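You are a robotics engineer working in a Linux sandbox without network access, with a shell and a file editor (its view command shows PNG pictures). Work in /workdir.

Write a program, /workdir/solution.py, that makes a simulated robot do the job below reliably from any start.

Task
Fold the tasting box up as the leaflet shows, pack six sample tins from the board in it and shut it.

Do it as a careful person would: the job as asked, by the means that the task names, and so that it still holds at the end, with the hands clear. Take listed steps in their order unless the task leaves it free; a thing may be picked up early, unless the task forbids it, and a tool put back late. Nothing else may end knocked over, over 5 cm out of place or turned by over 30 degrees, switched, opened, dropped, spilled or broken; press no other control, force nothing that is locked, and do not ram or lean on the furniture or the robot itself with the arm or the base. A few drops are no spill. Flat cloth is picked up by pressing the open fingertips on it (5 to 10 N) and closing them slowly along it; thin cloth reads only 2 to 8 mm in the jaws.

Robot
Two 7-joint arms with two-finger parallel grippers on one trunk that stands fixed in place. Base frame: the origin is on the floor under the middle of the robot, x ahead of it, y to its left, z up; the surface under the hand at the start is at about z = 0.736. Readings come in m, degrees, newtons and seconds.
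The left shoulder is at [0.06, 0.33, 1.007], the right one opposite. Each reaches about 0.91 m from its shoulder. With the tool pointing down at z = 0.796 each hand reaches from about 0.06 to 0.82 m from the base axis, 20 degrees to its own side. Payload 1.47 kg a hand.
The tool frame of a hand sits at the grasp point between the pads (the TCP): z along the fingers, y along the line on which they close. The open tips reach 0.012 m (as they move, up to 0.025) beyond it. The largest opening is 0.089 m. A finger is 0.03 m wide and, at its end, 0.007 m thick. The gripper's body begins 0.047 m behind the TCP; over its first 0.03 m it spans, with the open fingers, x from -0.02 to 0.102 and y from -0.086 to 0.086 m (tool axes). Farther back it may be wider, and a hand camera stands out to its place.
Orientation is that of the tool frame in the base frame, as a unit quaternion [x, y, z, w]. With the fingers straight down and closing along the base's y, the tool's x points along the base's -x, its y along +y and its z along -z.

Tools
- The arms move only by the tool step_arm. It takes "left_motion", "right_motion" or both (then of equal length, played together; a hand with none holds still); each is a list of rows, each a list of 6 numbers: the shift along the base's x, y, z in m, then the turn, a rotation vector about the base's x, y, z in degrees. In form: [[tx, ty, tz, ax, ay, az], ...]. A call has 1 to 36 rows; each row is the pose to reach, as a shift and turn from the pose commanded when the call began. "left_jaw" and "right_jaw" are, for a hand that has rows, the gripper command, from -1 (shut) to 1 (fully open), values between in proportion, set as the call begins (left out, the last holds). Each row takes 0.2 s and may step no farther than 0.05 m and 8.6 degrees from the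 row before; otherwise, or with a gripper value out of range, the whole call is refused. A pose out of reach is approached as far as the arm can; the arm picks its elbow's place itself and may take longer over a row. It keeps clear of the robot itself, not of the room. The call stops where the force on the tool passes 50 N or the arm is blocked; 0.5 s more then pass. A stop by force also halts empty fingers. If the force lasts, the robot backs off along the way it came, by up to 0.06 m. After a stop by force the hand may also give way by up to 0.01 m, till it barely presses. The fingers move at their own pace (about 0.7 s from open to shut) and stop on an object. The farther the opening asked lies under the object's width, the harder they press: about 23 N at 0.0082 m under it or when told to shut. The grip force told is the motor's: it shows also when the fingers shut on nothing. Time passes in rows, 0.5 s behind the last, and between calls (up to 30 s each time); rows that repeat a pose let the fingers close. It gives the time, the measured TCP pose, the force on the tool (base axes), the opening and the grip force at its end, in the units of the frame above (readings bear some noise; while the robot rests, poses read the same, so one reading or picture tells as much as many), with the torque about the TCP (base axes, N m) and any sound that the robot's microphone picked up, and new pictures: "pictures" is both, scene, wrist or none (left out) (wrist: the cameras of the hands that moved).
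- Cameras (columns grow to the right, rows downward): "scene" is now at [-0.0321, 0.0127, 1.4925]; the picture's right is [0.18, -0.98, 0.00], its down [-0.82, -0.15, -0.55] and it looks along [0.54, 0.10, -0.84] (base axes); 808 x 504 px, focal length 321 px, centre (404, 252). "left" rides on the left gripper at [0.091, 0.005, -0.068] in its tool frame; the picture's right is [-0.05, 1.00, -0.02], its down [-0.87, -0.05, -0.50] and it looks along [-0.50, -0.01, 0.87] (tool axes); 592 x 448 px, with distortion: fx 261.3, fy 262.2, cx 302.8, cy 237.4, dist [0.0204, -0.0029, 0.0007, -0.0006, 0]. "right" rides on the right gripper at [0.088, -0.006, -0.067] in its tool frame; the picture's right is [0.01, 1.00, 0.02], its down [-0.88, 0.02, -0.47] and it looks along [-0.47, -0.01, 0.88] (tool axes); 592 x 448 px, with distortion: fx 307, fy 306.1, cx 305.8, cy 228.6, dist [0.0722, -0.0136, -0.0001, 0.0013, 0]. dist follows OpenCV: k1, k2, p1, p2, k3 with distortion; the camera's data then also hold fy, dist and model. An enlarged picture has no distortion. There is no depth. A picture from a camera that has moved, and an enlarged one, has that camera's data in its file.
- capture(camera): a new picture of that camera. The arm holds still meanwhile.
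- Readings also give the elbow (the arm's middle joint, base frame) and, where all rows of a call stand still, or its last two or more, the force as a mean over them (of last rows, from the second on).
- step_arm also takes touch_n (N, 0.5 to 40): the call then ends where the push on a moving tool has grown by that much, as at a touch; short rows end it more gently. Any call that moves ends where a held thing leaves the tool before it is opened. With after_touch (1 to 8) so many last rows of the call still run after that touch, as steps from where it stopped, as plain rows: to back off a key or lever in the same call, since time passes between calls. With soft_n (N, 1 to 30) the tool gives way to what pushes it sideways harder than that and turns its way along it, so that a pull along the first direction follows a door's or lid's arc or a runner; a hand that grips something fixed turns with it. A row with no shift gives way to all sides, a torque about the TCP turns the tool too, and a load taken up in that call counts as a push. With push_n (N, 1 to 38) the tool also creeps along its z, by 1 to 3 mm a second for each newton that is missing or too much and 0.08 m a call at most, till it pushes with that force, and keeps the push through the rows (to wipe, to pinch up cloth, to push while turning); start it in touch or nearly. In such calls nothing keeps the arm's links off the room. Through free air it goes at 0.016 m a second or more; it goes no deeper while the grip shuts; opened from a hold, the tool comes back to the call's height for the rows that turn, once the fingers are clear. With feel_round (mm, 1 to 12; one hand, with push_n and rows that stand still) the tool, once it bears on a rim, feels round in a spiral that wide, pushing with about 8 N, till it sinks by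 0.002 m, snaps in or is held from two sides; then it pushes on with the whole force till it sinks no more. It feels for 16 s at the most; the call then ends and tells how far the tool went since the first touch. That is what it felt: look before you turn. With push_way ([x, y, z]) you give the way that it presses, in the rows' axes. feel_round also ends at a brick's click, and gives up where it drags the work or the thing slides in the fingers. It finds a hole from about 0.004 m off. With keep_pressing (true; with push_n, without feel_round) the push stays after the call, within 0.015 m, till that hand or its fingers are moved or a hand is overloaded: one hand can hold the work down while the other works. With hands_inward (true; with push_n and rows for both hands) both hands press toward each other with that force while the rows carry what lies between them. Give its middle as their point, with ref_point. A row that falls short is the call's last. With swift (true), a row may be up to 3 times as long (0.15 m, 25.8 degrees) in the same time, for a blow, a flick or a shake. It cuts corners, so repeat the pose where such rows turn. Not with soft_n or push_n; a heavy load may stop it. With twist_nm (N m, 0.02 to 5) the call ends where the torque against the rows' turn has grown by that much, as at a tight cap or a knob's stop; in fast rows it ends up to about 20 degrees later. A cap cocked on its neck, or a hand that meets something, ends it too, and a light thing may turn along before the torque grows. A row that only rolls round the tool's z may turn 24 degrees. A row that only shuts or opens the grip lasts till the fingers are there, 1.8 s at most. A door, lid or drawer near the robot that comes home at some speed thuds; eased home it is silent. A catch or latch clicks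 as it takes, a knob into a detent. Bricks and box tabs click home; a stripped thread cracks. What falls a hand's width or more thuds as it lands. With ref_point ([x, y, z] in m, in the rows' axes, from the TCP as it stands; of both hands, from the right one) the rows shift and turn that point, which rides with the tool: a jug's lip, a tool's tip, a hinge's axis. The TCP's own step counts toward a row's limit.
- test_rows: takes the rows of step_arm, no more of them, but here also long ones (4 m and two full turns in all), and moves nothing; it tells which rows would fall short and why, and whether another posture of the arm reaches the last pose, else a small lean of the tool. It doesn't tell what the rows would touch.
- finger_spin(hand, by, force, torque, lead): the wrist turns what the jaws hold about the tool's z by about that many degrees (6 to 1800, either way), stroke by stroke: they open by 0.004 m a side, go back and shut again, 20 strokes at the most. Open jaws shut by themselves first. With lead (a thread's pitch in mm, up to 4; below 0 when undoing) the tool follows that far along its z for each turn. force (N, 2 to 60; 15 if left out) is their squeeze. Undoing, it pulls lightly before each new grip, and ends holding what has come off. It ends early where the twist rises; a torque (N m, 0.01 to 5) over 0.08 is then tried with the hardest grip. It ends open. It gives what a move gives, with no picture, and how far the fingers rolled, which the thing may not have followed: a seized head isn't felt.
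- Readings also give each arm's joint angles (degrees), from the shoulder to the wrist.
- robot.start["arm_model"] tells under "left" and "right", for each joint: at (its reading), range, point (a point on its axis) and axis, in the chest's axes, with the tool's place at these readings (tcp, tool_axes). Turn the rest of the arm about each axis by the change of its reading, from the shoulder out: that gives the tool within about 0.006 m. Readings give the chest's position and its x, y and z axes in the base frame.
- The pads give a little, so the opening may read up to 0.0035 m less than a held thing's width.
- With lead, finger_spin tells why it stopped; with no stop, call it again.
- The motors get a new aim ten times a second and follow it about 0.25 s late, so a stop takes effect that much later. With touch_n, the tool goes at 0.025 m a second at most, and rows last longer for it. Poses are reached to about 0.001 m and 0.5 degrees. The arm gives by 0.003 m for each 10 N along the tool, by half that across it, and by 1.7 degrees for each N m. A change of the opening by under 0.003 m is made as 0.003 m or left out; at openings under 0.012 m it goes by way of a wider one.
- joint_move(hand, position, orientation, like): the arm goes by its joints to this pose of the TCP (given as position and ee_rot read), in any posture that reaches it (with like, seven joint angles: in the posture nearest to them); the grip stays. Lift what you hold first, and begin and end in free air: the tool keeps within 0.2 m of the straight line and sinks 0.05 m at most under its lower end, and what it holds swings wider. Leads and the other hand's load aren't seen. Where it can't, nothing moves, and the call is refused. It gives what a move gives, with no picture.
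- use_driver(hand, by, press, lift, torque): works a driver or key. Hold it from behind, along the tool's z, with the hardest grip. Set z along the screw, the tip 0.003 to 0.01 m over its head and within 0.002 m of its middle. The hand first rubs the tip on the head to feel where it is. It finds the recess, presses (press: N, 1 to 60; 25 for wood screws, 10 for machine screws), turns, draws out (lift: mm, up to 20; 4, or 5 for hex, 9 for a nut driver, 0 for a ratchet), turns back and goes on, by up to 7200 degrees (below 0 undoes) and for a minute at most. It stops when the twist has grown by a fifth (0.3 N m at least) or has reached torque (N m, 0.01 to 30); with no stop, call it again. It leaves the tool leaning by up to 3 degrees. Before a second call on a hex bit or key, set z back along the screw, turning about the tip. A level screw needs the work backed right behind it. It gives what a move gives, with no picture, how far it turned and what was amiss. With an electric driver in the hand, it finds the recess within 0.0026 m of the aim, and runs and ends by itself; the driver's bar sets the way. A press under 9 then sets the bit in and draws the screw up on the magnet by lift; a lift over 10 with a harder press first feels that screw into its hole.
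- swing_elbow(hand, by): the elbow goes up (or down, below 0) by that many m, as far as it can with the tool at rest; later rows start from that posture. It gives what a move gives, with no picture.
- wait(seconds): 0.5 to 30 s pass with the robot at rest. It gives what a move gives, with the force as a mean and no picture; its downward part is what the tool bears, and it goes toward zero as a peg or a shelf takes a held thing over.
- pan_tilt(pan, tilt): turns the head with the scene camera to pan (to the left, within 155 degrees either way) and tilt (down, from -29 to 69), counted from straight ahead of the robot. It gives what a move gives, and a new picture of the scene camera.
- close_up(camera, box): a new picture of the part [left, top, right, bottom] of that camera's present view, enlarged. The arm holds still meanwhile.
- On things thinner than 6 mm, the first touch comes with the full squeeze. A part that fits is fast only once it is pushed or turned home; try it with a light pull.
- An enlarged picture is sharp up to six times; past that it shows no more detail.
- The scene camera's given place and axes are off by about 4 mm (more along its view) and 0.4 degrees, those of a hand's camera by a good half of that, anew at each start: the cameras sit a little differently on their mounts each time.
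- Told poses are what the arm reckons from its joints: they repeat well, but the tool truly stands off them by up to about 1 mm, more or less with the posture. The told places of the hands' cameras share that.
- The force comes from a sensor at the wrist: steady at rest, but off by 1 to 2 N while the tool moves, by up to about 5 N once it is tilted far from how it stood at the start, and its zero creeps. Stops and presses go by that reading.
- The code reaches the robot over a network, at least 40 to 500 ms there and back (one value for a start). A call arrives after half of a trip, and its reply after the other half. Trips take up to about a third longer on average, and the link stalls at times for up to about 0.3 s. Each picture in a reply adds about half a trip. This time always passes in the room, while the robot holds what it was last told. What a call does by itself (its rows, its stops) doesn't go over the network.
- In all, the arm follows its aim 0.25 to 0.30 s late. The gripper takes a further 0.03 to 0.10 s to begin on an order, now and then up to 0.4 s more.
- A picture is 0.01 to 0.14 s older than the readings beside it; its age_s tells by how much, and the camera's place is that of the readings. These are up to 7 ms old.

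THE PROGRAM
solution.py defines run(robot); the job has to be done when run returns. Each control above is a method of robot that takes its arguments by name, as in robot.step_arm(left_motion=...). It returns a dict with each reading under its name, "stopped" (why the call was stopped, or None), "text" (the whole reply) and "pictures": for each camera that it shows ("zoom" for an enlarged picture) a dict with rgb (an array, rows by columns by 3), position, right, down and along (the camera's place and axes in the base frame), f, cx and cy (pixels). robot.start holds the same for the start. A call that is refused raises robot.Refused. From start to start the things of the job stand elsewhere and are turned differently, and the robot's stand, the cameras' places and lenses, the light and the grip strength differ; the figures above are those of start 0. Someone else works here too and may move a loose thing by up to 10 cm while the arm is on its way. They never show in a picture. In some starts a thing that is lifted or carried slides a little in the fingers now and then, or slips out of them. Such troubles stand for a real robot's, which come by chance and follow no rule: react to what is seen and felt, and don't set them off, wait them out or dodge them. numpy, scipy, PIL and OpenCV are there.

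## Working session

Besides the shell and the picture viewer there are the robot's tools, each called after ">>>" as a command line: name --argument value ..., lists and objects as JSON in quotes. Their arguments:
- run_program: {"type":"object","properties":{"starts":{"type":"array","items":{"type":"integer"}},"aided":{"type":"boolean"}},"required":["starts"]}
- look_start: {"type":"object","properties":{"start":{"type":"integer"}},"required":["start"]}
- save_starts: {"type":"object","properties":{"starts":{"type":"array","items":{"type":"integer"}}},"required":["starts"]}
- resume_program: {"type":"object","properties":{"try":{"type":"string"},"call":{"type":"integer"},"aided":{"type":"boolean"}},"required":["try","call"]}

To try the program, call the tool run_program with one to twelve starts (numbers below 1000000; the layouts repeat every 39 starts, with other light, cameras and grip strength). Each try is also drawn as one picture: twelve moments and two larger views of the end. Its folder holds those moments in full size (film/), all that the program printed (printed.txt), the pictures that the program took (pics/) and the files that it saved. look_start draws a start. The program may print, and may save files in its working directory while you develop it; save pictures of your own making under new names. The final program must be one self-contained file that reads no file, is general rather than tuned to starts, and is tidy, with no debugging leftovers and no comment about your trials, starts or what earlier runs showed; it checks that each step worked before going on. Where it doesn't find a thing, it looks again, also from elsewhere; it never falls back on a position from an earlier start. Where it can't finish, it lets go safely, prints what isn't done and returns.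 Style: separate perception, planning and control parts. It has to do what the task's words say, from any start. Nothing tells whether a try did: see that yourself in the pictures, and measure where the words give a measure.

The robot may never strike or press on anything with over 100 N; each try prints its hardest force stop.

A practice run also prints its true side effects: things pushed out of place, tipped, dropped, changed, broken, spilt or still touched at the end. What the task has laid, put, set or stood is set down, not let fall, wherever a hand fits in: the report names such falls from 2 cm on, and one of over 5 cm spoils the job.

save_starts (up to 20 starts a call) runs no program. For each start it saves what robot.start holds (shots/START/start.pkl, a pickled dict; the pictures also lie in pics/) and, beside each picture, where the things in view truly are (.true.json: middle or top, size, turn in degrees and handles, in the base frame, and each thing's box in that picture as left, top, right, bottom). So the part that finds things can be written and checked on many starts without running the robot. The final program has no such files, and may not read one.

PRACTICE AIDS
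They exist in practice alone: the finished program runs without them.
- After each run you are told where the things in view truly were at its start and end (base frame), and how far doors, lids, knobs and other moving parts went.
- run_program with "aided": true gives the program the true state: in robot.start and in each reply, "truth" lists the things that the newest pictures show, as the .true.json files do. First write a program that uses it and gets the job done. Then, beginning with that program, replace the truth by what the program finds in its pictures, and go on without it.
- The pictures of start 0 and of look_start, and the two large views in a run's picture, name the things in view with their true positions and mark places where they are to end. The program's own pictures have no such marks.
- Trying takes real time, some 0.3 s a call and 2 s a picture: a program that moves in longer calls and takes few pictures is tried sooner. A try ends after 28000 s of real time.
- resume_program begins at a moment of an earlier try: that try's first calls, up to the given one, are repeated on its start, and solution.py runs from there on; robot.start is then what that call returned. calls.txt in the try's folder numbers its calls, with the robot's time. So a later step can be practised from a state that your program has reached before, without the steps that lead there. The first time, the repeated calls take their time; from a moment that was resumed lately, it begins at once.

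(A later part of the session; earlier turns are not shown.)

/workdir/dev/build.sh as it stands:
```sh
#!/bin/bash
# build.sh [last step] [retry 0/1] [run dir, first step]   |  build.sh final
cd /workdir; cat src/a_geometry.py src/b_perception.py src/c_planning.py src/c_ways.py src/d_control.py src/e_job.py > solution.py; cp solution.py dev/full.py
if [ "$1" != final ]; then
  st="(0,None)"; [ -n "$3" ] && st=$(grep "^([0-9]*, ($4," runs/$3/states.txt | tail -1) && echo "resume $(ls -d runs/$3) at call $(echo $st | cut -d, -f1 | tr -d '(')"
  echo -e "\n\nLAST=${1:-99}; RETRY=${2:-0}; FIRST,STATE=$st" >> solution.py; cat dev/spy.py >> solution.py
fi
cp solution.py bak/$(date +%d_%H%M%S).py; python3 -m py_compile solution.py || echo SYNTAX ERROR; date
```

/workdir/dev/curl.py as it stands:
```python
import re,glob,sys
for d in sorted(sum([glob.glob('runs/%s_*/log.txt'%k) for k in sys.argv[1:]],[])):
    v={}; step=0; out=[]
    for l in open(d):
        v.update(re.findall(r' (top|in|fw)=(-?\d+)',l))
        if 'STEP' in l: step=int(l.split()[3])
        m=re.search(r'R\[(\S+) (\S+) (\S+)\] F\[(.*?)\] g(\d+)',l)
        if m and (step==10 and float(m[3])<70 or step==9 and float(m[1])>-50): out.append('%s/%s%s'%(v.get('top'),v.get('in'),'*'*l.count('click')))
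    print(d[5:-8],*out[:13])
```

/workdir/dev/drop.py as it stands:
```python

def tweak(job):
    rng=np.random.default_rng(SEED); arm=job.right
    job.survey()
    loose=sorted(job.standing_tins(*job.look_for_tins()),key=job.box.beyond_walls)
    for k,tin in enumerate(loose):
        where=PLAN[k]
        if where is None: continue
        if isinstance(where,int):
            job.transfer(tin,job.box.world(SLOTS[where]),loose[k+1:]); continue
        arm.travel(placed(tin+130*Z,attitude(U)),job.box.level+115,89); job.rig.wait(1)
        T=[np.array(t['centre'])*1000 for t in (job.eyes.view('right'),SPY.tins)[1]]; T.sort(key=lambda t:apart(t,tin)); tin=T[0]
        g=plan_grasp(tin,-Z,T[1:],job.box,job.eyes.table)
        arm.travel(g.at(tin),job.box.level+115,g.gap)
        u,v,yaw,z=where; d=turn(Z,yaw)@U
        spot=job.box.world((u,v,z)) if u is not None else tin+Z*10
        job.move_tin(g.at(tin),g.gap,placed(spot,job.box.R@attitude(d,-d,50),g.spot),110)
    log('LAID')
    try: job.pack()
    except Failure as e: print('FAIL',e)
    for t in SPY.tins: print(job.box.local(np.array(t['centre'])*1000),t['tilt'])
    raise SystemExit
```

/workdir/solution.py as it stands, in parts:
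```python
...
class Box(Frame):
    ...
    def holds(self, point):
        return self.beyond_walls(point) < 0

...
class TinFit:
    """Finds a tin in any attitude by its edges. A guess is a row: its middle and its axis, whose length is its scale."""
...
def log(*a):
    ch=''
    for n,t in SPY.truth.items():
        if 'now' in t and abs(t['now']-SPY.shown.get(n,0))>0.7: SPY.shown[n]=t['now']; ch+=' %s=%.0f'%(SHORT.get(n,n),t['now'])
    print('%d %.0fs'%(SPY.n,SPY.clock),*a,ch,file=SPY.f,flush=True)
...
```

>>> run_program --starts '[102,103,105,106,107,108,110,112]' --aided true

```text
start 102: the program ran to its end; ended at 741 s after 419 calls; force stops 0; side effects: none; picture: runs/082_start102/film.png
truly, at the start (base frame, m): tasting box middle [0.557, 0.282, 0.732], turned -47.0 degrees; sample tin middle [0.585, -0.049, 0.751], turned 173.0 degrees; tasting box inside top [0.558, 0.284, 0.734], turned -47.0 degrees; sample tin middle [0.501, -0.094, 0.751], turned 104.0 degrees; sample tin middle [0.634, -0.088, 0.751], turned 51.0 degrees; sample tin middle [0.64, -0.03, 0.751], turned 169.0 degrees; sample tin middle [0.508, -0.017, 0.751], turned 115.0 degrees; sample tin middle [0.561, -0.111, 0.751], turned 155.0 degrees; tasting box inner wall middle [0.449, 0.182, 0.732], turned to 0.0 degrees (shut 90.0, open 0.0); tasting box wall top middle [0.469, 0.2, 0.732], turned to -0.0 degrees (shut 90.0, open 0.0); tasting box front wall middle [0.489, 0.219, 0.732], turned to -0.0 degrees (shut 90.0, open 0.0); tasting box left front ear middle [0.412, 0.299, 0.732], turned to -0.0 degrees (shut 90.0, open 0.0); tasting box right front ear middle [0.563, 0.137, 0.732], turned to -0.0 degrees (shut 90.0, open 0.0); board middle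 [0.584, -0.064, 0.736], turned -88.0 degrees; tasting box left side middle [0.482, 0.363, 0.732], turned to 0.0 degrees (shut 90.0, open 0.0); tasting box right side middle [0.632, 0.201, 0.732], turned to 0.0 degrees (shut 90.0, open 0.0)
truly, at the end (base frame, m): tasting box middle [0.469, 0.135, 0.732], turned -3.0 degrees; sample tin middle [0.522, 0.163, 0.744], turned 117.0 degrees; tasting box inside top [0.469, 0.137, 0.734], turned -3.0 degrees; sample tin middle [0.473, 0.166, 0.744], turned 78.0 degrees; sample tin middle [0.42, 0.168, 0.744], turned -165.0 degrees; sample tin middle [0.52, 0.107, 0.744], turned 52.0 degrees; sample tin middle [0.417, 0.114, 0.744], turned 105.0 degrees; sample tin middle [0.469, 0.113, 0.744], turned 157.0 degrees; ring burr middle [0.642, -0.455, 0.739], turned -68.0 degrees; burr spring middle [0.657, -0.312, 0.737], turned -55.0 degrees; cone burr middle [0.711, -0.373, 0.744], turned -102.0 degrees; copper hopper middle [0.804, -0.336, 0.747], turned -110.0 degrees; napkin middle [0.458, 0.77, 0.75], its own corners [[0.458, 0.767, 0.731], [0.51, 0.692, 0.746], [0.527, 0.756, 0.731], [0.365, 0.872, 0.761]], 25% lying open; tasting box back wall middle [0.473, 0.206, 0.756], turned to 87.3 degrees (shut 90.0, open 0.0); tasting box right back ear middle [0.532, 0.198, 0.756], turned to 89.4 degrees (shut 90.0, open 0.0); board middle [0.584, -0.064, 0.736], turned -88.0 degrees
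truly, parts that move: tasting box inner wall turns from 90 (shut) to 0 (open) degrees: 0 at the start, 0 to 109.9 on the way, 95 at the end; tasting box wall top turns from 90 (shut) to 0 (open) degrees: -0 at the start, -0.1 to 96.8 on the way, 84.1 at the end; tasting box front wall turns from 90 (shut) to 0 (open) degrees: -0 at the start, -0 to 90.6 on the way, 89.4 at the end; tasting box left front ear turns from 90 (shut) to 0 (open) degrees: -0 at the start, -74.8 to 91.7 on the way, 89.6 at the end; tasting box right front ear turns from 90 (shut) to 0 (open) degrees: -0 at the start, -75.1 to 93.9 on the way, 89.6 at the end; tasting box left side turns from 90 (shut) to 0 (open) degrees: 0 at the start, 0 to 159.8 on the way, 90 at the end; tasting box right side turns from 90 (shut) to 0 (open) degrees: 0 at the start, 0 to 159.8 on the way, 89 at the end; tasting box left lid wing turns from 90 (shut) to 0 (open) degrees: 0 at the start, 0 to 158.5 on the way, 90.9 at the end
done
in=95 top=84 fw=89 Lfe=90 Rfe=90 Ls=90 Rs=89 Lw=91 Lbe=89 lid=92 bw=87 tuck=88 Rbe=89 Rw=92

start 103: the program ran to its end; ended at 641 s after 409 calls; force stops 0; side effects: none; picture: runs/082_start103/film.png
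truly, at the start (base frame, m): tasting box middle [0.448, 0.068, 0.733], turned -103.0 degrees; sample tin middle [0.346, -0.206, 0.752], turned 45.0 degrees; tasting box inside top [0.45, 0.067, 0.735], turned -103.0 degrees; sample tin middle [0.49, -0.159, 0.752], turned -70.0 degrees; sample tin middle [0.387, -0.154, 0.752], turned 94.0 degrees; sample tin middle [0.437, -0.229, 0.752], turned -102.0 degrees; sample tin middle [0.534, -0.192, 0.752], turned 169.0 degrees; sample tin middle [0.519, -0.261, 0.752], turned -180.0 degrees; burr spring middle [0.505, -0.522, 0.738], turned -114.0 degrees; tasting box back wall middle [0.539, 0.047, 0.733], turned to -0.0 degrees (shut 90.0, open 0.0); tasting box left side middle [0.472, 0.176, 0.733], turned to 0.0 degrees (shut 90.0, open 0.0); tasting box left back ear middle [0.563, 0.155, 0.733], turned to 0.0 degrees (shut 90.0, open 0.0); tasting box front wall middle [0.357, 0.088, 0.733], turned to -0.0 degrees (shut 90.0, open 0.0); cone burr middle [0.572, -0.614, 0.747], turned -113.0 degrees; tasting box left front ear middle [0.379, 0.196, 0.733], turned to -0.0 degrees (shut 90.0, open 0.0); tasting box right side middle [0.424, -0.041, 0.733], turned to 0.0 degrees (shut 90.0, open 0.0)
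truly, at the end (base frame, m): tasting box middle [0.488, 0.133, 0.733], turned -17.0 degrees; sample tin middle [0.547, 0.145, 0.746], turned -83.0 degrees; tasting box inside top [0.489, 0.135, 0.735], turned -17.0 degrees; sample tin middle [0.447, 0.177, 0.746], turned 157.0 degrees; sample tin middle [0.497, 0.16, 0.746], turned 121.0 degrees; napkin middle [0.477, 0.584, 0.751], its own corners [[0.476, 0.582, 0.733], [0.518, 0.5, 0.747], [0.544, 0.561, 0.733], [0.398, 0.698, 0.763]], 25% lying open; burr spring middle [0.505, -0.522, 0.738], turned -114.0 degrees; copper hopper middle [0.651, -0.572, 0.749], turned -58.0 degrees; board middle [0.458, -0.207, 0.737], turned -110.0 degrees; cone burr middle [0.572, -0.614, 0.747], turned -113.0 degrees; tasting box left back ear middle [0.451, 0.214, 0.758], turned to 89.5 degrees (shut 90.0, open 0.0); ring burr middle [0.464, -0.667, 0.741], turned -79.0 degrees; tasting box back wall middle [0.509, 0.199, 0.758], turned to 89.0 degrees (shut 90.0, open 0.0); tasting box right back ear middle [0.565, 0.178, 0.758], turned to 89.5 degrees (shut 90.0, open 0.0)
truly, parts that move: tasting box back wall turns from 90 (shut) to 0 (open) degrees: -0 at the start, -0.1 to 90.5 on the way, 89 at the end; tasting box left side turns from 90 (shut) to 0 (open) degrees: 0 at the start, 0 to 159.8 on the way, 89.4 at the end; tasting box left back ear turns from 90 (shut) to 0 (open) degrees: 0 at the start, -74.5 to 90 on the way, 89.5 at the end; tasting box front wall turns from 90 (shut) to 0 (open) degrees: -0 at the start, -0 to 90.6 on the way, 89.4 at the end; tasting box left front ear turns from 90 (shut) to 0 (open) degrees: -0 at the start, -74.6 to 92.6 on the way, 89.6 at the end; tasting box right side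 turns from 90 (shut) to 0 (open) degrees: 0 at the start, 0 to 159.5 on the way, 89.3 at the end; tasting box right lid wing turns from 90 (shut) to 0 (open) degrees: 0 at the start, 0 to 158.6 on the way, 90.8 at the end; tasting box right back ear turns from 90 (shut) to 0 (open) degrees: 0 at the start, -74 to 90 on the way, 89.5 at the end
done
bw=89 Ls=89 Lbe=90 fw=89 Lfe=90 Rs=89 Rw=91 Rbe=90 top=89 in=90 Rfe=90 Lw=91 lid=94 tuck=86

start 105: the program ran to its end; ended at 804 s after 421 calls; force stops 0; side effects: none; picture: runs/082_start105/film.png
truly, at the start (base frame, m): tasting box middle [0.548, 0.193, 0.747], turned -80.0 degrees; sample tin middle [0.494, -0.159, 0.767], turned -12.0 degrees; tasting box inside top [0.55, 0.194, 0.749], turned -80.0 degrees; sample tin middle [0.568, -0.129, 0.767], turned -95.0 degrees; sample tin middle [0.634, -0.195, 0.767], turned 126.0 degrees; sample tin middle [0.582, -0.197, 0.767], turned -167.0 degrees; sample tin middle [0.484, -0.081, 0.767], turned 179.0 degrees; sample tin middle [0.637, -0.135, 0.767], turned 92.0 degrees; tasting box wall top middle [0.429, 0.172, 0.747], turned to -0.0 degrees (shut 90.0, open 0.0); tasting box front wall middle [0.456, 0.177, 0.747], turned to -0.0 degrees (shut 90.0, open 0.0); tasting box inner wall middle [0.403, 0.167, 0.747], turned to 0.0 degrees (shut 90.0, open 0.0); tasting box right front ear middle [0.474, 0.068, 0.747], turned to -0.0 degrees (shut 90.0, open 0.0); tasting box right side middle [0.568, 0.084, 0.747], turned to 0.0 degrees (shut 90.0, open 0.0); tasting box left front ear middle [0.435, 0.285, 0.747], turned to -0.0 degrees (shut 90.0, open 0.0); tasting box left side middle [0.528, 0.302, 0.747], turned to 0.0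 degrees (shut 90.0, open 0.0); tasting box back wall middle [0.64, 0.21, 0.747], turned to -0.0 degrees (shut 90.0, open 0.0)
truly, at the end (base frame, m): tasting box middle [0.507, 0.108, 0.747], turned -4.0 degrees; sample tin middle [0.562, 0.134, 0.759], turned -180.0 degrees; tasting box inside top [0.507, 0.109, 0.749], turned -4.0 degrees; sample tin middle [0.459, 0.139, 0.759], turned -93.0 degrees; sample tin middle [0.557, 0.08, 0.759], turned -10.0 degrees; sample tin middle [0.506, 0.082, 0.759], turned -165.0 degrees; burr spring middle [0.605, -0.438, 0.752], turned -133.0 degrees; cone burr middle [0.668, -0.473, 0.76], turned -128.0 degrees; ring burr middle [0.546, -0.543, 0.755], turned -43.0 degrees; napkin middle [0.566, 0.698, 0.765], its own corners [[0.565, 0.696, 0.746], [0.606, 0.614, 0.761], [0.632, 0.675, 0.746], [0.489, 0.813, 0.777]], 25% lying open; copper hopper middle [0.794, -0.484, 0.764], turned -127.0 degrees; board middle [0.576, -0.144, 0.751], turned -97.0 degrees; tasting box back wall middle [0.511, 0.178, 0.772], turned to 87.3 degrees (shut 90.0, open 0.0); tasting box right back ear middle [0.57, 0.17, 0.771], turned to 89.4 degrees (shut 90.0, open 0.0); tasting box left back ear middle [0.451, 0.177, 0.772], turned to 89.4 degrees (shut 90.0, open 0.0)
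truly, parts that move: tasting box wall top turns from 90 (shut) to 0 (open) degrees: -0 at the start, -0.1 to 97.7 on the way, 84.2 at the end; tasting box front wall turns from 90 (shut) to 0 (open) degrees: -0 at the start, -0 to 90.5 on the way, 89.4 at the end; tasting box inner wall turns from 90 (shut) to 0 (open) degrees: 0 at the start, 0 to 109 on the way, 94.9 at the end; tasting box right front ear turns from 90 (shut) to 0 (open) degrees: -0 at the start, -74.9 to 93.5 on the way, 89.6 at the end; tasting box right side turns from 90 (shut) to 0 (open) degrees: 0 at the start, 0 to 159.8 on the way, 89.7 at the end; tasting box left front ear turns from 90 (shut) to 0 (open) degrees: -0 at the start, -75.5 to 90.1 on the way, 89.6 at the end; tasting box left side turns from 90 (shut) to 0 (open) degrees: 0 at the start, 0 to 160 on the way, 89.5 at the end; tasting box back wall turns from 90 (shut) to 0 (open) degrees: -0 at the start, -0.1 to 90.5 on the way, 87.3 at the end
done
top=84 fw=89 in=95 Rfe=90 Rs=90 Lfe=90 Ls=90 bw=87 Lbe=89 Lw=92 Rbe=89 tuck=87 lid=92 Rw=92

start 106: the program ran to its end; ended at 742 s after 386 calls; force stops 0; side effects: none; picture: runs/082_start106/film.png
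truly, at the start (base frame, m): tasting box middle [0.521, 0.101, 0.732], turned -41.0 degrees; sample tin middle [0.341, -0.124, 0.751], turned 88.0 degrees; tasting box inside top [0.522, 0.102, 0.733], turned -41.0 degrees; sample tin middle [0.398, -0.247, 0.751], turned -153.0 degrees; sample tin middle [0.439, -0.143, 0.751], turned 164.0 degrees; sample tin middle [0.329, -0.245, 0.751], turned -39.0 degrees; sample tin middle [0.465, -0.26, 0.751], turned -85.0 degrees; sample tin middle [0.492, -0.197, 0.751], turned -5.0 degrees; burr spring middle [0.472, -0.524, 0.737], turned -122.0 degrees; tasting box front wall middle [0.459, 0.03, 0.732], turned to -0.0 degrees (shut 90.0, open 0.0); cone burr middle [0.544, -0.559, 0.745], turned -86.0 degrees; tasting box wall top middle [0.441, 0.01, 0.732], turned to -0.0 degrees (shut 90.0, open 0.0); tasting box left front ear middle [0.375, 0.102, 0.732], turned to -0.0 degrees (shut 90.0, open 0.0); tasting box left side middle [0.437, 0.174, 0.732], turned to 0.0 degrees (shut 90.0, open 0.0); tasting box inner wall middle [0.423, -0.01, 0.732], turned to 0.0 degrees (shut 90.0, open 0.0); board middle [0.416, -0.201, 0.735], turned -105.0 degrees
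truly, at the end (base frame, m): tasting box middle [0.497, 0.137, 0.732], turned -13.0 degrees; sample tin middle [0.553, 0.155, 0.744], turned 156.0 degrees; tasting box inside top [0.498, 0.139, 0.733], turned -13.0 degrees; sample tin middle [0.454, 0.179, 0.744], turned 80.0 degrees; sample tin middle [0.504, 0.167, 0.744], turned 8.0 degrees; sample tin middle [0.541, 0.102, 0.744], turned -93.0 degrees; sample tin middle [0.443, 0.125, 0.744], turned -162.0 degrees; sample tin middle [0.492, 0.112, 0.744], turned -48.0 degrees; napkin middle [0.495, 0.632, 0.75], its own corners [[0.495, 0.63, 0.731], [0.535, 0.547, 0.746], [0.562, 0.608, 0.731], [0.419, 0.747, 0.761]], 25% lying open; cone burr middle [0.544, -0.559, 0.745], turned -86.0 degrees; burr spring middle [0.472, -0.524, 0.737], turned -122.0 degrees; copper hopper middle [0.702, -0.554, 0.748], turned -41.0 degrees; ring burr middle [0.439, -0.576, 0.739], turned -82.0 degrees; board middle [0.416, -0.201, 0.735], turned -105.0 degrees; tasting box back wall middle [0.514, 0.205, 0.756], turned to 87.5 degrees (shut 90.0, open 0.0); tasting box left back ear middle [0.455, 0.215, 0.756], turned to 89.4 degrees (shut 90.0, open 0.0)
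truly, parts that move: tasting box front wall turns from 90 (shut) to 0 (open) degrees: -0 at the start, -0 to 90.6 on the way, 89.4 at the end; tasting box wall top turns from 90 (shut) to 0 (open) degrees: -0 at the start, -0.1 to 97.3 on the way, 86.2 at the end; tasting box left front ear turns from 90 (shut) to 0 (open) degrees: -0 at the start, -75.6 to 93.5 on the way, 89.6 at the end; tasting box left side turns from 90 (shut) to 0 (open) degrees: 0 at the start, 0 to 160.1 on the way, 89.2 at the end; tasting box inner wall turns from 90 (shut) to 0 (open) degrees: 0 at the start, 0 to 108.3 on the way, 93 at the end; tasting box left lid wing turns from 90 (shut) to 0 (open) degrees: 0 at the start, 0 to 159.4 on the way, 92.3 at the end; tasting box right front ear turns from 90 (shut) to 0 (open) degrees: -0 at the start, -74.5 to 93.5 on the way, 89.6 at the end; tasting box lid flap turns from 90 (shut) to 0 (open) degrees: 0 at the start, 0 to 136.3 on the way, 85.8 at the end
done
fw=89 top=86 Lfe=90 Ls=89 in=93 Lw=92 Rfe=90 tuck=86 bw=88 Rs=90 Lbe=89 Rbe=89 lid=94 Rw=92

start 107: the program ran to its end; ended at 647 s after 401 calls; force stops 0; side effects: none; picture: runs/082_start107/film.png
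truly, at the start (base frame, m): tasting box middle [0.537, 0.164, 0.733], turned -79.0 degrees; sample tin middle [0.568, -0.141, 0.753], turned 93.0 degrees; tasting box inside top [0.539, 0.165, 0.734], turned -79.0 degrees; sample tin middle [0.48, -0.092, 0.753], turned 76.0 degrees; sample tin middle [0.636, -0.165, 0.753], turned -103.0 degrees; sample tin middle [0.539, -0.096, 0.753], turned 97.0 degrees; sample tin middle [0.508, -0.157, 0.753], turned 106.0 degrees; sample tin middle [0.603, -0.056, 0.753], turned -172.0 degrees; board middle [0.563, -0.121, 0.736], turned -76.0 degrees; tasting box front wall middle [0.446, 0.146, 0.733], turned to -0.0 degrees (shut 90.0, open 0.0); tasting box wall top middle [0.419, 0.14, 0.733], turned to -0.0 degrees (shut 90.0, open 0.0); tasting box inner wall middle [0.392, 0.135, 0.733], turned to 0.0 degrees (shut 90.0, open 0.0); tasting box right front ear middle [0.466, 0.037, 0.733], turned to -0.0 degrees (shut 90.0, open 0.0); tasting box left front ear middle [0.422, 0.254, 0.733], turned to -0.0 degrees (shut 90.0, open 0.0); tasting box right side middle [0.559, 0.056, 0.733], turned to 0.0 degrees (shut 90.0, open 0.0); tasting box left side middle [0.515, 0.273, 0.733], turned to 0.0 degrees (shut 90.0, open 0.0)
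truly, at the end (base frame, m): tasting box middle [0.503, 0.112, 0.733], turned -4.0 degrees; sample tin middle [0.557, 0.136, 0.746], turned -171.0 degrees; tasting box inside top [0.503, 0.114, 0.734], turned -4.0 degrees; sample tin middle [0.453, 0.145, 0.746], turned 79.0 degrees; sample tin middle [0.505, 0.141, 0.746], turned 77.0 degrees; sample tin middle [0.554, 0.083, 0.746], turned 64.0 degrees; burr spring middle [0.559, -0.44, 0.738], turned -50.0 degrees; napkin middle [0.583, 0.66, 0.75], its own corners [[0.583, 0.658, 0.732], [0.619, 0.574, 0.746], [0.649, 0.633, 0.732], [0.513, 0.779, 0.762]], 25% lying open; cone burr middle [0.626, -0.55, 0.745], turned -115.0 degrees; ring burr middle [0.46, -0.534, 0.741], turned -108.0 degrees; copper hopper middle [0.735, -0.519, 0.75], turned -80.0 degrees; board middle [0.563, -0.121, 0.736], turned -76.0 degrees; tasting box back wall middle [0.508, 0.182, 0.757], turned to 87.3 degrees (shut 90.0, open 0.0)
truly, parts that move: tasting box front wall turns from 90 (shut) to 0 (open) degrees: -0 at the start, -0 to 90.7 on the way, 89.4 at the end; tasting box wall top turns from 90 (shut) to 0 (open) degrees: -0 at the start, -0.1 to 97 on the way, 84.4 at the end; tasting box inner wall turns from 90 (shut) to 0 (open) degrees: 0 at the start, 0 to 108.7 on the way, 94.7 at the end; tasting box right front ear turns from 90 (shut) to 0 (open) degrees: -0 at the start, -75.1 to 95.4 on the way, 89.6 at the end; tasting box left front ear turns from 90 (shut) to 0 (open) degrees: -0 at the start, -74.1 to 95.4 on the way, 89.6 at the end; tasting box right side turns from 90 (shut) to 0 (open) degrees: 0 at the start, 0 to 159.9 on the way, 89.5 at the end; tasting box left side turns from 90 (shut) to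 0 (open) degrees: 0 at the start, 0 to 159.6 on the way, 89.6 at the end; tasting box right back ear turns from 90 (shut) to 0 (open) degrees: 0 at the start, -75 to 90 on the way, 89.4 at the end
done
fw=89 top=84 in=95 Rfe=90 Lfe=90 Rs=90 Ls=90 Rbe=89 Lbe=89 bw=87 tuck=87 lid=92 Lw=91 Rw=91

start 108: the program ran to its end; ended at 627 s after 388 calls; force stops 0; side effects: none; picture: runs/082_start108/film.png
truly, at the start (base frame, m): tasting box middle [0.439, 0.137, 0.747], turned -21.0 degrees; sample tin middle [0.567, -0.163, 0.765], turned -22.0 degrees; tasting box inside top [0.44, 0.138, 0.748], turned -21.0 degrees; sample tin middle [0.652, -0.139, 0.765], turned -1.0 degrees; sample tin middle [0.489, -0.179, 0.765], turned 85.0 degrees; sample tin middle [0.559, -0.112, 0.765], turned -47.0 degrees; sample tin middle [0.608, -0.088, 0.765], turned 72.0 degrees; sample tin middle [0.445, -0.136, 0.765], turned 37.0 degrees; board middle [0.553, -0.15, 0.75], turned -76.0 degrees; tasting box front wall middle [0.405, 0.05, 0.747], turned to -0.0 degrees (shut 90.0, open 0.0); tasting box right side middle [0.542, 0.097, 0.747], turned to 0.0 degrees (shut 90.0, open 0.0); tasting box wall top middle [0.396, 0.024, 0.747], turned to -0.0 degrees (shut 90.0, open 0.0); tasting box right front ear middle [0.508, 0.009, 0.747], turned to -0.0 degrees (shut 90.0, open 0.0); tasting box inner wall middle [0.386, -0.001, 0.747], turned to 0.0 degrees (shut 90.0, open 0.0); tasting box back wall middle [0.473, 0.224, 0.747], turned to -0.0 degrees (shut 90.0, open 0.0); tasting box left side middle [0.336, 0.177, 0.747], turned to 0.0 degrees (shut 90.0, open 0.0)
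truly, at the end (base frame, m): tasting box middle [0.483, 0.13, 0.747], turned -5.0 degrees; tasting box inside top [0.483, 0.132, 0.748], turned -5.0 degrees; sample tin middle [0.435, 0.163, 0.758], turned -36.0 degrees; sample tin middle [0.485, 0.16, 0.758], turned 0.0 degrees; sample tin middle [0.53, 0.103, 0.758], turned 38.0 degrees; sample tin middle [0.429, 0.111, 0.758], turned -22.0 degrees; sample tin middle [0.481, 0.105, 0.758], turned 86.0 degrees; burr spring middle [0.595, -0.481, 0.751], turned -93.0 degrees; cone burr middle [0.677, -0.468, 0.759], turned -38.0 degrees; ring burr middle [0.597, -0.57, 0.754], turned -80.0 degrees; napkin middle [0.34, 0.653, 0.764], its own corners [[0.34, 0.651, 0.746], [0.4, 0.581, 0.76], [0.41, 0.647, 0.746], [0.237, 0.746, 0.776]], 25% lying open; board middle [0.553, -0.15, 0.75], turned -76.0 degrees; copper hopper middle [0.778, -0.515, 0.764], turned -122.0 degrees; tasting box back wall middle [0.488, 0.2, 0.771], turned to 87.3 degrees (shut 90.0, open 0.0); tasting box right back ear middle [0.548, 0.191, 0.771], turned to 89.4 degrees (shut 90.0, open 0.0); tasting box left back ear middle [0.429, 0.201, 0.771], turned to 89.4 degrees (shut 90.0, open 0.0)
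truly, parts that move: tasting box front wall turns from 90 (shut) to 0 (open) degrees: -0 at the start, -0 to 90.8 on the way, 89.4 at the end; tasting box right side turns from 90 (shut) to 0 (open) degrees: 0 at the start, 0 to 159.8 on the way, 89.5 at the end; tasting box wall top turns from 90 (shut) to 0 (open) degrees: -0 at the start, -0 to 96.9 on the way, 85.6 at the end; tasting box right front ear turns from 90 (shut) to 0 (open) degrees: -0 at the start, -74.9 to 95.7 on the way, 89.6 at the end; tasting box inner wall turns from 90 (shut) to 0 (open) degrees: 0 at the start, 0 to 109.5 on the way, 93.5 at the end; tasting box back wall turns from 90 (shut) to 0 (open) degrees: -0 at the start, -0.1 to 90.5 on the way, 87.3 at the end; tasting box left side turns from 90 (shut) to 0 (open) degrees: 0 at the start, 0 to 159.9 on the way, 89.3 at the end; tasting box lid flap turns from 90 (shut) to 0 (open) degrees: 0 at the start, 0 to 138.3 on the way, 87.3 at the end
done
fw=89 Rs=90 top=86 Rfe=90 in=94 bw=87 Ls=89 tuck=87 Lw=91 lid=92 Rbe=89 Lbe=89 Lfe=90 Rw=90

start 110: the program ran to its end; ended at 793 s after 397 calls; force stops 0; side effects: none; picture: runs/082_start110/film.png
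truly, at the start (base frame, m): tasting box middle [0.487, -0.03, 0.75], turned 6.0 degrees; sample tin middle [0.409, -0.339, 0.769], turned 42.0 degrees; tasting box inside top [0.487, -0.028, 0.751], turned 6.0 degrees; sample tin middle [0.382, -0.26, 0.769], turned 169.0 degrees; sample tin middle [0.558, -0.301, 0.769], turned -136.0 degrees; sample tin middle [0.464, -0.237, 0.769], turned 3.0 degrees; sample tin middle [0.474, -0.321, 0.769], turned -131.0 degrees; sample tin middle [0.513, -0.253, 0.769], turned -178.0 degrees; tasting box back wall middle [0.477, 0.063, 0.75], turned to -0.0 degrees (shut 90.0, open 0.0); tasting box left back ear middle [0.367, 0.05, 0.75], turned to 0.0 degrees (shut 90.0, open 0.0); tasting box left side middle [0.377, -0.042, 0.75], turned to 0.0 degrees (shut 90.0, open 0.0); tasting box lid middle [0.467, 0.15, 0.75], turned to -0.0 degrees (shut 90.0, open 0.0); tasting box right back ear middle [0.587, 0.075, 0.75], turned to 0.0 degrees (shut 90.0, open 0.0); tasting box right side middle [0.597, -0.017, 0.75], turned to -0.0 degrees (shut 90.0, open 0.0); tasting box left lid wing middle [0.367, 0.142, 0.75], turned to 0.0 degrees (shut 90.0, open 0.0); tasting box front wall middle [0.498, -0.123, 0.75], turned to -0.0 degrees (shut 90.0, open 0.0)
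truly, at the end (base frame, m): tasting box middle [0.563, 0.026, 0.75], turned 5.0 degrees; tasting box inside top [0.563, 0.028, 0.751], turned 5.0 degrees; napkin middle [0.641, 0.498, 0.767], its own corners [[0.64, 0.496, 0.749], [0.665, 0.408, 0.763], [0.702, 0.463, 0.749], [0.586, 0.625, 0.779]], 25% lying open; board middle [0.472, -0.301, 0.753], turned -76.0 degrees; burr spring middle [0.455, -0.612, 0.754], turned -104.0 degrees; cone burr middle [0.494, -0.665, 0.763], turned -116.0 degrees; tasting box wall top middle [0.569, -0.039, 0.798], turned to 86.5 degrees (shut 90.0, open 0.0); tasting box front wall middle [0.569, -0.043, 0.774], turned to 89.4 degrees (shut 90.0, open 0.0); tasting box left front ear middle [0.511, -0.044, 0.774], turned to 89.6 degrees (shut 90.0, open 0.0); tasting box inner wall middle [0.568, -0.035, 0.774], turned to 92.6 degrees (shut 90.0, open 0.0); tasting box lid flap middle [0.568, -0.031, 0.778], turned to 87.0 degrees (shut 90.0, open 0.0); box leaflet middle [0.893, -0.156, 0.881], turned -99.0 degrees; tasting box right front ear middle [0.626, -0.034, 0.774], turned to 89.6 degrees (shut 90.0, open 0.0)
truly, parts that move: tasting box back wall turns from 90 (shut) to 0 (open) degrees: -0 at the start, -0.1 to 90.5 on the way, 87.4 at the end; tasting box left back ear turns from 90 (shut) to 0 (open) degrees: 0 at the start, -75.6 to 90 on the way, 89.4 at the end; tasting box left side turns from 90 (shut) to 0 (open) degrees: 0 at the start, 0 to 160.1 on the way, 89.6 at the end; tasting box lid turns from 90 (shut) to 0 (open) degrees: -0 at the start, -0 to 92.8 on the way, 92.6 at the end; tasting box right back ear turns from 90 (shut) to 0 (open) degrees: 0 at the start, -74.5 to 90 on the way, 89.4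 at the end; tasting box right side turns from 90 (shut) to 0 (open) degrees: -0 at the start, -0 to 159.7 on the way, 89.4 at the end; tasting box left lid wing turns from 90 (shut) to 0 (open) degrees: 0 at the start, 0 to 158.2 on the way, 92.4 at the end; tasting box front wall turns from 90 (shut) to 0 (open) degrees: -0 at the start, -0 to 90.5 on the way, 89.4 at the end
done
bw=87 Lbe=89 Ls=90 lid=93 Rbe=89 Rs=89 Lw=92 fw=89 tuck=87 in=93 top=86 Rfe=90 Lfe=90 Rw=93

start 112: the program ran to its end; ended at 715 s after 430 calls; force stops 0; side effects: none; picture: runs/082_start112/film.png
truly, at the start (base frame, m): tasting box middle [0.61, 0.069, 0.736], turned 19.0 degrees; sample tin middle [0.46, -0.107, 0.754], turned -77.0 degrees; tasting box inside top [0.61, 0.071, 0.737], turned 19.0 degrees; sample tin middle [0.434, -0.201, 0.754], turned -23.0 degrees; sample tin middle [0.551, -0.124, 0.754], turned 165.0 degrees; sample tin middle [0.588, -0.264, 0.754], turned 69.0 degrees; sample tin middle [0.531, -0.213, 0.754], turned 84.0 degrees; sample tin middle [0.631, -0.155, 0.754], turned 27.0 degrees; tasting box left back ear middle [0.476, 0.121, 0.736], turned to 0.0 degrees (shut 90.0, open 0.0); tasting box left side middle [0.506, 0.033, 0.736], turned to 0.0 degrees (shut 90.0, open 0.0); tasting box left lid wing middle [0.456, 0.211, 0.736], turned to 0.0 degrees (shut 90.0, open 0.0); tasting box back wall middle [0.58, 0.157, 0.736], turned to -0.0 degrees (shut 90.0, open 0.0); tasting box left front ear middle [0.536, -0.056, 0.736], turned to -0.0 degrees (shut 90.0, open 0.0); tasting box lid middle [0.552, 0.241, 0.736], turned to 0.0 degrees (shut 90.0, open 0.0); board middle [0.535, -0.188, 0.739], turned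 -107.0 degrees; tasting box front wall middle [0.64, -0.019, 0.736], turned to -0.0 degrees (shut 90.0, open 0.0)
truly, at the end (base frame, m): tasting box middle [0.521, 0.091, 0.736], turned -9.0 degrees; sample tin middle [0.577, 0.113, 0.747], turned -78.0 degrees; tasting box inside top [0.522, 0.093, 0.737], turned -9.0 degrees; sample tin middle [0.474, 0.132, 0.747], turned 160.0 degrees; sample tin middle [0.526, 0.122, 0.747], turned -75.0 degrees; sample tin middle [0.568, 0.06, 0.747], turned 80.0 degrees; sample tin middle [0.466, 0.078, 0.747], turned -28.0 degrees; sample tin middle [0.516, 0.069, 0.747], turned 65.0 degrees; napkin middle [0.588, 0.59, 0.753], its own corners [[0.588, 0.588, 0.735], [0.63, 0.506, 0.75], [0.655, 0.567, 0.735], [0.51, 0.704, 0.765]], 25% lying open; board middle [0.535, -0.188, 0.739], turned -107.0 degrees; burr spring middle [0.566, -0.576, 0.741], turned -47.0 degrees; cone burr middle [0.669, -0.604, 0.749], turned -122.0 degrees; copper hopper middle [0.787, -0.565, 0.753], turned -59.0 degrees; ring burr middle [0.604, -0.65, 0.743], turned -107.0 degrees
truly, parts that move: tasting box left back ear turns from 90 (shut) to 0 (open) degrees: 0 at the start, -73.4 to 90 on the way, 89.4 at the end; tasting box left side turns from 90 (shut) to 0 (open) degrees: 0 at the start, 0 to 159.4 on the way, 89.9 at the end; tasting box left lid wing turns from 90 (shut) to 0 (open) degrees: 0 at the start, 0 to 159.5 on the way, 91.5 at the end; tasting box back wall turns from 90 (shut) to 0 (open) degrees: -0 at the start, -0.1 to 90.5 on the way, 87.3 at the end; tasting box left front ear turns from 90 (shut) to 0 (open) degrees: -0 at the start, -73.5 to 95.1 on the way, 89.6 at the end; tasting box lid turns from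 90 (shut) to 0 (open) degrees: 0 at the start, 0 to 92.5 on the way, 92.2 at the end; tasting box front wall turns from 90 (shut) to 0 (open) degrees: -0 at the start, -0 to 90.7 on the way, 89.4 at the end; tasting box lid flap turns from 90 (shut) to 0 (open) degrees: 0 at the start, 0 to 139.2 on the way, 87.4 at the end
done
Lbe=89 Ls=90 Lw=92 bw=87 Lfe=90 lid=92 fw=89 tuck=87 Rw=90 Rs=89 top=86 Rbe=89 Rfe=90 in=94
```

```bash
cd /workdir; python3 dev/curl.py 082; for d in runs/082_* runs/074_*; do echo $d $(grep -c " tins " $d/log.txt) $(grep -c "pose \[" $d/log.txt) $(grep -c JOINT $d/log.txt) $(grep -c "out of reach" $d/log.txt) $(grep -c "thud" $d/log.txt) $(grep -o "q0\.[0-9]*" $d/log.txt | sort | head -2) $(grep "calib " $d/log.txt | cut -c1-70); done; grep " tins " runs/082_start110/log.txt | tail -2 | cut -c1-170
```

```text
082_start102 None/None 17/32 71/37 88/36 91/36 91/36 97/41 97/41 70/110 78/101 82/97** 82/97 82/97
082_start103 None/None 19/31 76/36 90/36 90/36 90/36 97/40 97/41 71/110 78/101 82/97** 82/97 82/97
082_start105 None/None 23/26 82/28 96/27 96/27 96/27 98/41 98/41 71/109 78/100 82/97** 82/97 82/97
082_start106 None/None 19/28 78/33 96/31 96/31 96/29 97/39 97/42 72/108 79/100 82/97** 82/97 82/97
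082_start107 None/None 17/36 66/41 92/36 92/36 93/36 97/42 97/42 71/109 78/101 82/97** 82/97 82/97
082_start108 None/None 16/32 62/44 93/38 93/38 93/35 97/42 97/42 71/110 79/100 81/98** 81/98 81/98
082_start110 None/None 37/9 96/12 98/15 98/20 98/23 98/39 98/40 71/110 78/101 82/97** 82/97 82/97
082_start112 None/None 15/34 70/40 91/36 93/36 93/34 97/41 97/41 71/109 78/101 81/98** 81/98 81/98
runs/082_start102 6 0 2 0 0 q0.82 q0.83 61 92s calib err[-0.2 -1.5 -1.7 -0.0] [-0.2 0.3 0.0] [0.1 -0.3 -6.0
runs/082_start103 4 0 0 0 0 q0.99 q0.99 80 112s calib err[1.0 -2.0 -0.1 -0.2] [-1.5 0.3 -0.0] [0.7 0.1 -1.7
runs/082_start105 4 0 2 0 0 q0.89 q0.97 62 106s calib err[0.5 -0.3 0.4 0.1] [-0.4 0.7 -0.0] [-0.3 1.6 0.1 -2
runs/082_start106 4 0 1 0 0 q0.99 q0.99 60 100s calib err[-0.4 -0.8 -1.0 -0.1] [0.8 0.7 0.0] [-1.9 0.3 4.2 0
runs/082_start107 4 0 1 0 0 q0.89 q0.96 63 91s calib err[-0.7 -1.0 -0.5 0.3] [-0.3 -0.1 0.0] [1.0 1.2 -8.3 0
runs/082_start108 6 0 1 0 0 42 60s calib err[0.2 -1.0 0.2 -0.2] [-1.0 0.4 0.0] [-2.6 -2.2 4.9 3.
runs/082_start110 4 0 0 0 0 q0.88 q0.98 59 104s calib err[-0.6 -1.1 0.2 -0.4] [0.2 -0.1 -0.0] [0.3 -1.1 7.3
runs/082_start112 6 0 1 0 0 q0.96 q0.97 62 89s calib err[-0.3 -0.8 0.3 -0.5] [-0.0 0.2 0.0] [-0.1 0.3 -2.7 0
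runs/074_start12 6 0 1 0 0 q0.99 q0.99 61 99s calib err[-1.7 -1.3 -3.3 -0.2] [0.6 0.2 0.0] [-3.6 1.1 7.5 1.
runs/074_start15 4 0 2 0 0 q0.97 q0.98 41 55s calib err[-1.5 -1.2 -0.9 0.3] [1.4 0.5 -0.0] [-0.5 1.4 -5.2 -
runs/074_start16 6 0 1 0 0 q0.97 q0.97 62 92s calib err[-1.3 0.0 -0.2 -0.2] [0.1 -0.1 0.0] [-0.7 1.5 -8.6 0
runs/074_start17 4 0 1 0 0 q0.98 q0.98 63 85s calib err[-0.3 -1.2 -0.6 -0.2] [0.0 -0.3 0.0] [-1.2 -0.4 1.2
runs/074_start18 0 0 1 0 0 q0.03 q0.03 41 70s calib err[-1.2 -0.4 -0.5 -0.2] [0.9 1.0 -0.0] [-1.9 -0.1 -3.0
runs/074_start19 4 0 2 0 0 q0.99 64 94s calib err[-0.1 -0.6 0.9 -0.0] [0.3 -0.5 0.0] [1.9 -1.6 -3.1 4
runs/074_start22 6 0 1 0 0 q0.96 q0.98 65 119s calib err[0.1 -1.1 0.3 0.0] [-0.7 -0.2 -0.0] [2.1 2.2 -3.7 -
runs/074_start23 4 0 1 0 0 q0.98 q0.98 42 63s calib err[0.3 -1.1 -0.3 -0.5] [0.1 -0.3 -0.0] [-0.7 -1.6 -4.7
371 732s   tins [-24.3 51.0 13.5] [27.6 51.5 13.5] [-25.9 -0.7 13.5] [-25.3 -51.6 13.5] [29.2 0.5 13.5] [28.7 -51.3 13.5] 
371 732s   tins [-25.2 -50.3 13.5] [-24.2 51.0 13.5] [-25.7 0.4 13.5] [28.6 51.3 13.5] [30.2 1.5 13.5] [28.6 -50.1 13.5] 
```

View /workdir/runs/082_start110/film.png

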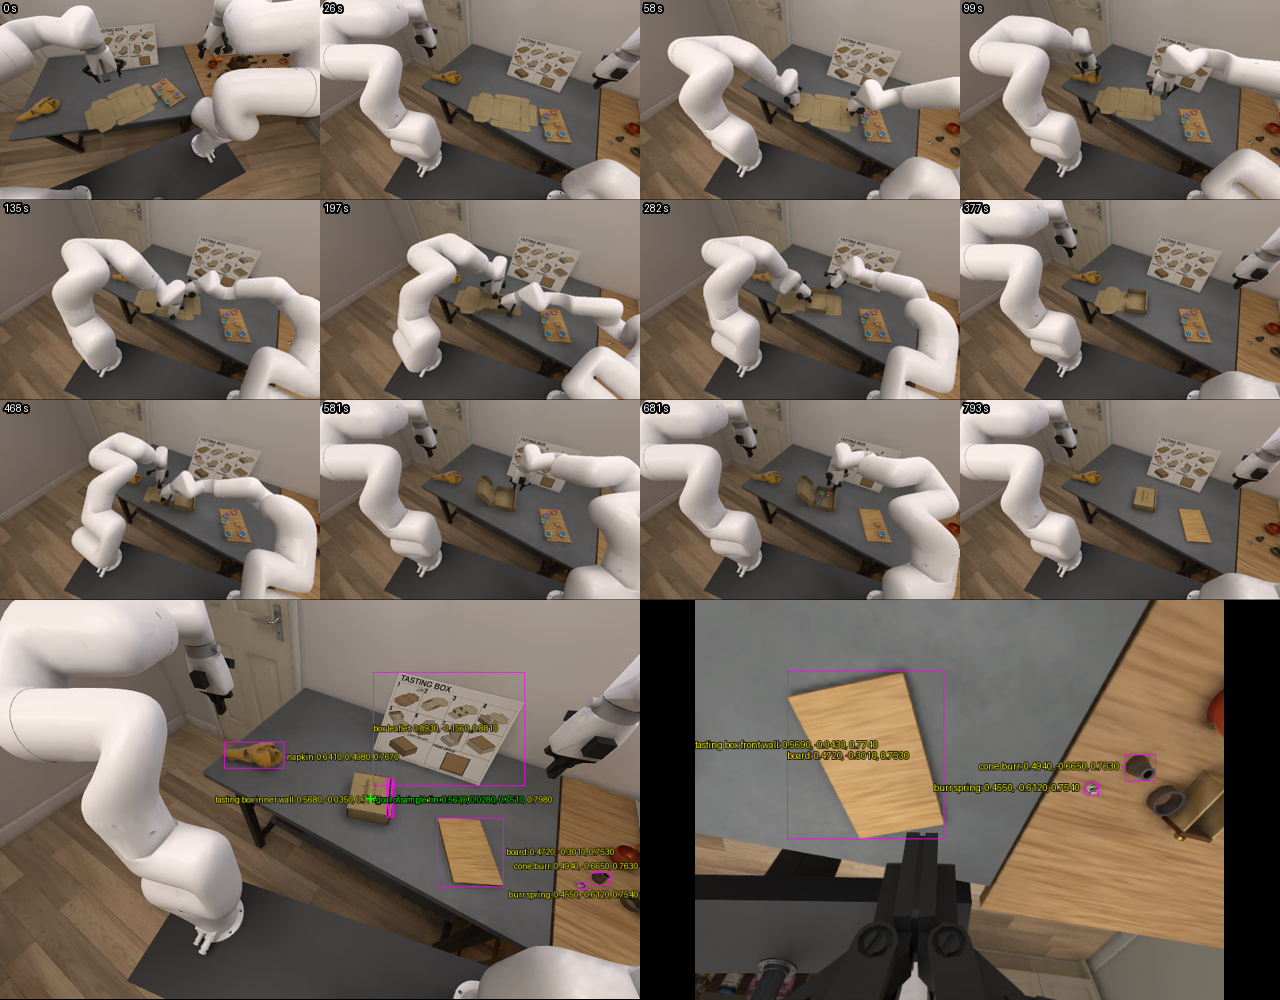

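```bash
cd /workdir; dev/build.sh 99 0 082_start107 16; cat dev/drop.py >> solution.py; cat >> solution.py <<'E'
SEED=0; PLAN=[None,(-5,-62,0,32),None,(-130,-20,60,32),None,None]
_pose=TinFit.pose; FLIPS=[1]
def pose(s,place):
    r=_pose(s,place)
    if r and FLIPS and not SPY.job.box.holds(r[0]): FLIPS.pop(); log('FLIP'); return r[0],-r[1]
    return r
TinFit.pose=pose
E
```

```text
resume runs/082_start107 at call 289
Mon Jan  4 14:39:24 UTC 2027
```

>>> resume_program --try "082_start107" --call 289 --aided true

```text
start 107: the program ran to its end; ended at 923 s after 304 calls; force stops 0; side effects: none; picture: runs/083_start107/film.png
truly, at the start (base frame, m): tasting box middle [0.537, 0.164, 0.733], turned -79.0 degrees; sample tin middle [0.568, -0.141, 0.753], turned 93.0 degrees; tasting box inside top [0.539, 0.165, 0.734], turned -79.0 degrees; sample tin middle [0.48, -0.092, 0.753], turned 76.0 degrees; sample tin middle [0.636, -0.165, 0.753], turned -103.0 degrees; sample tin middle [0.539, -0.096, 0.753], turned 97.0 degrees; sample tin middle [0.508, -0.157, 0.753], turned 106.0 degrees; sample tin middle [0.603, -0.056, 0.753], turned -172.0 degrees; board middle [0.563, -0.121, 0.736], turned -76.0 degrees; tasting box front wall middle [0.446, 0.146, 0.733], turned to -0.0 degrees (shut 90.0, open 0.0); tasting box wall top middle [0.419, 0.14, 0.733], turned to -0.0 degrees (shut 90.0, open 0.0); tasting box inner wall middle [0.392, 0.135, 0.733], turned to 0.0 degrees (shut 90.0, open 0.0); tasting box right front ear middle [0.466, 0.037, 0.733], turned to -0.0 degrees (shut 90.0, open 0.0); tasting box left front ear middle [0.422, 0.254, 0.733], turned to -0.0 degrees (shut 90.0, open 0.0); tasting box right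 side middle [0.559, 0.056, 0.733], turned to 0.0 degrees (shut 90.0, open 0.0); tasting box left side middle [0.515, 0.273, 0.733], turned to 0.0 degrees (shut 90.0, open 0.0)
truly, at the end (base frame, m): tasting box middle [0.508, 0.111, 0.733], turned -4.0 degrees; sample tin middle [0.559, 0.082, 0.746], turned 132.0 degrees; tasting box inside top [0.508, 0.113, 0.734], turned -4.0 degrees; sample tin middle [0.509, 0.14, 0.746], turned 34.0 degrees; sample tin middle [0.561, 0.136, 0.746], turned -171.0 degrees; sample tin middle [0.459, 0.143, 0.746], turned 78.0 degrees; sample tin middle [0.455, 0.089, 0.746], turned -101.0 degrees; sample tin middle [0.508, 0.087, 0.746], turned 108.0 degrees; tasting box lid flap middle [0.52, 0.305, 0.866], turned to 71.0 degrees (shut 90.0, open 0.0); burr spring middle [0.559, -0.44, 0.738], turned -50.0 degrees; napkin middle [0.583, 0.66, 0.75], its own corners [[0.583, 0.658, 0.732], [0.619, 0.574, 0.746], [0.649, 0.633, 0.732], [0.513, 0.779, 0.762]], 25% lying open; tasting box lid middle [0.517, 0.264, 0.806], turned to 0.0 degrees (shut 90.0, open 0.0); cone burr middle [0.626, -0.55, 0.745], turned -115.0 degrees; tasting box right lid wing middle [0.598, 0.25, 0.822], turned to 90.6 degrees (shut 90.0, open 0.0); tasting box left lid wing middle [0.435, 0.26, 0.822], turned to 91.1 degrees (shut 90.0, open 0.0); ring burr middle [0.46, -0.534, 0.741], turned -108.0 degrees
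truly, parts that move: tasting box front wall turns from 90 (shut) to 0 (open) degrees: -0 at the start, -0 to 90.7 on the way, 89.4 at the end; tasting box wall top turns from 90 (shut) to 0 (open) degrees: -0 at the start, -0.1 to 97 on the way, 84.4 at the end; tasting box inner wall turns from 90 (shut) to 0 (open) degrees: 0 at the start, 0 to 108.7 on the way, 94.7 at the end; tasting box right front ear turns from 90 (shut) to 0 (open) degrees: -0 at the start, -75.1 to 95.4 on the way, 89.6 at the end; tasting box left front ear turns from 90 (shut) to 0 (open) degrees: -0 at the start, -74.1 to 95.4 on the way, 89.6 at the end; tasting box right side turns from 90 (shut) to 0 (open) degrees: 0 at the start, 0 to 159.9 on the way, 89.5 at the end; tasting box left side turns from 90 (shut) to 0 (open) degrees: 0 at the start, 0 to 159.6 on the way, 89.4 at the end; tasting box right back ear turns from 90 (shut) to 0 (open) degrees: 0 at the start, -75 to 85.9 on the way, 85.6 at the end
[-25.4 -53.4  15.5] 0
[29.5 -0.1 15.5] 0
[ 28.6 -52.2  15.5] 0
[29.6 50.  15.5] 0
[-24.6  50.8  15.5] 0
[-23.4  -2.2  15.5] 0
```

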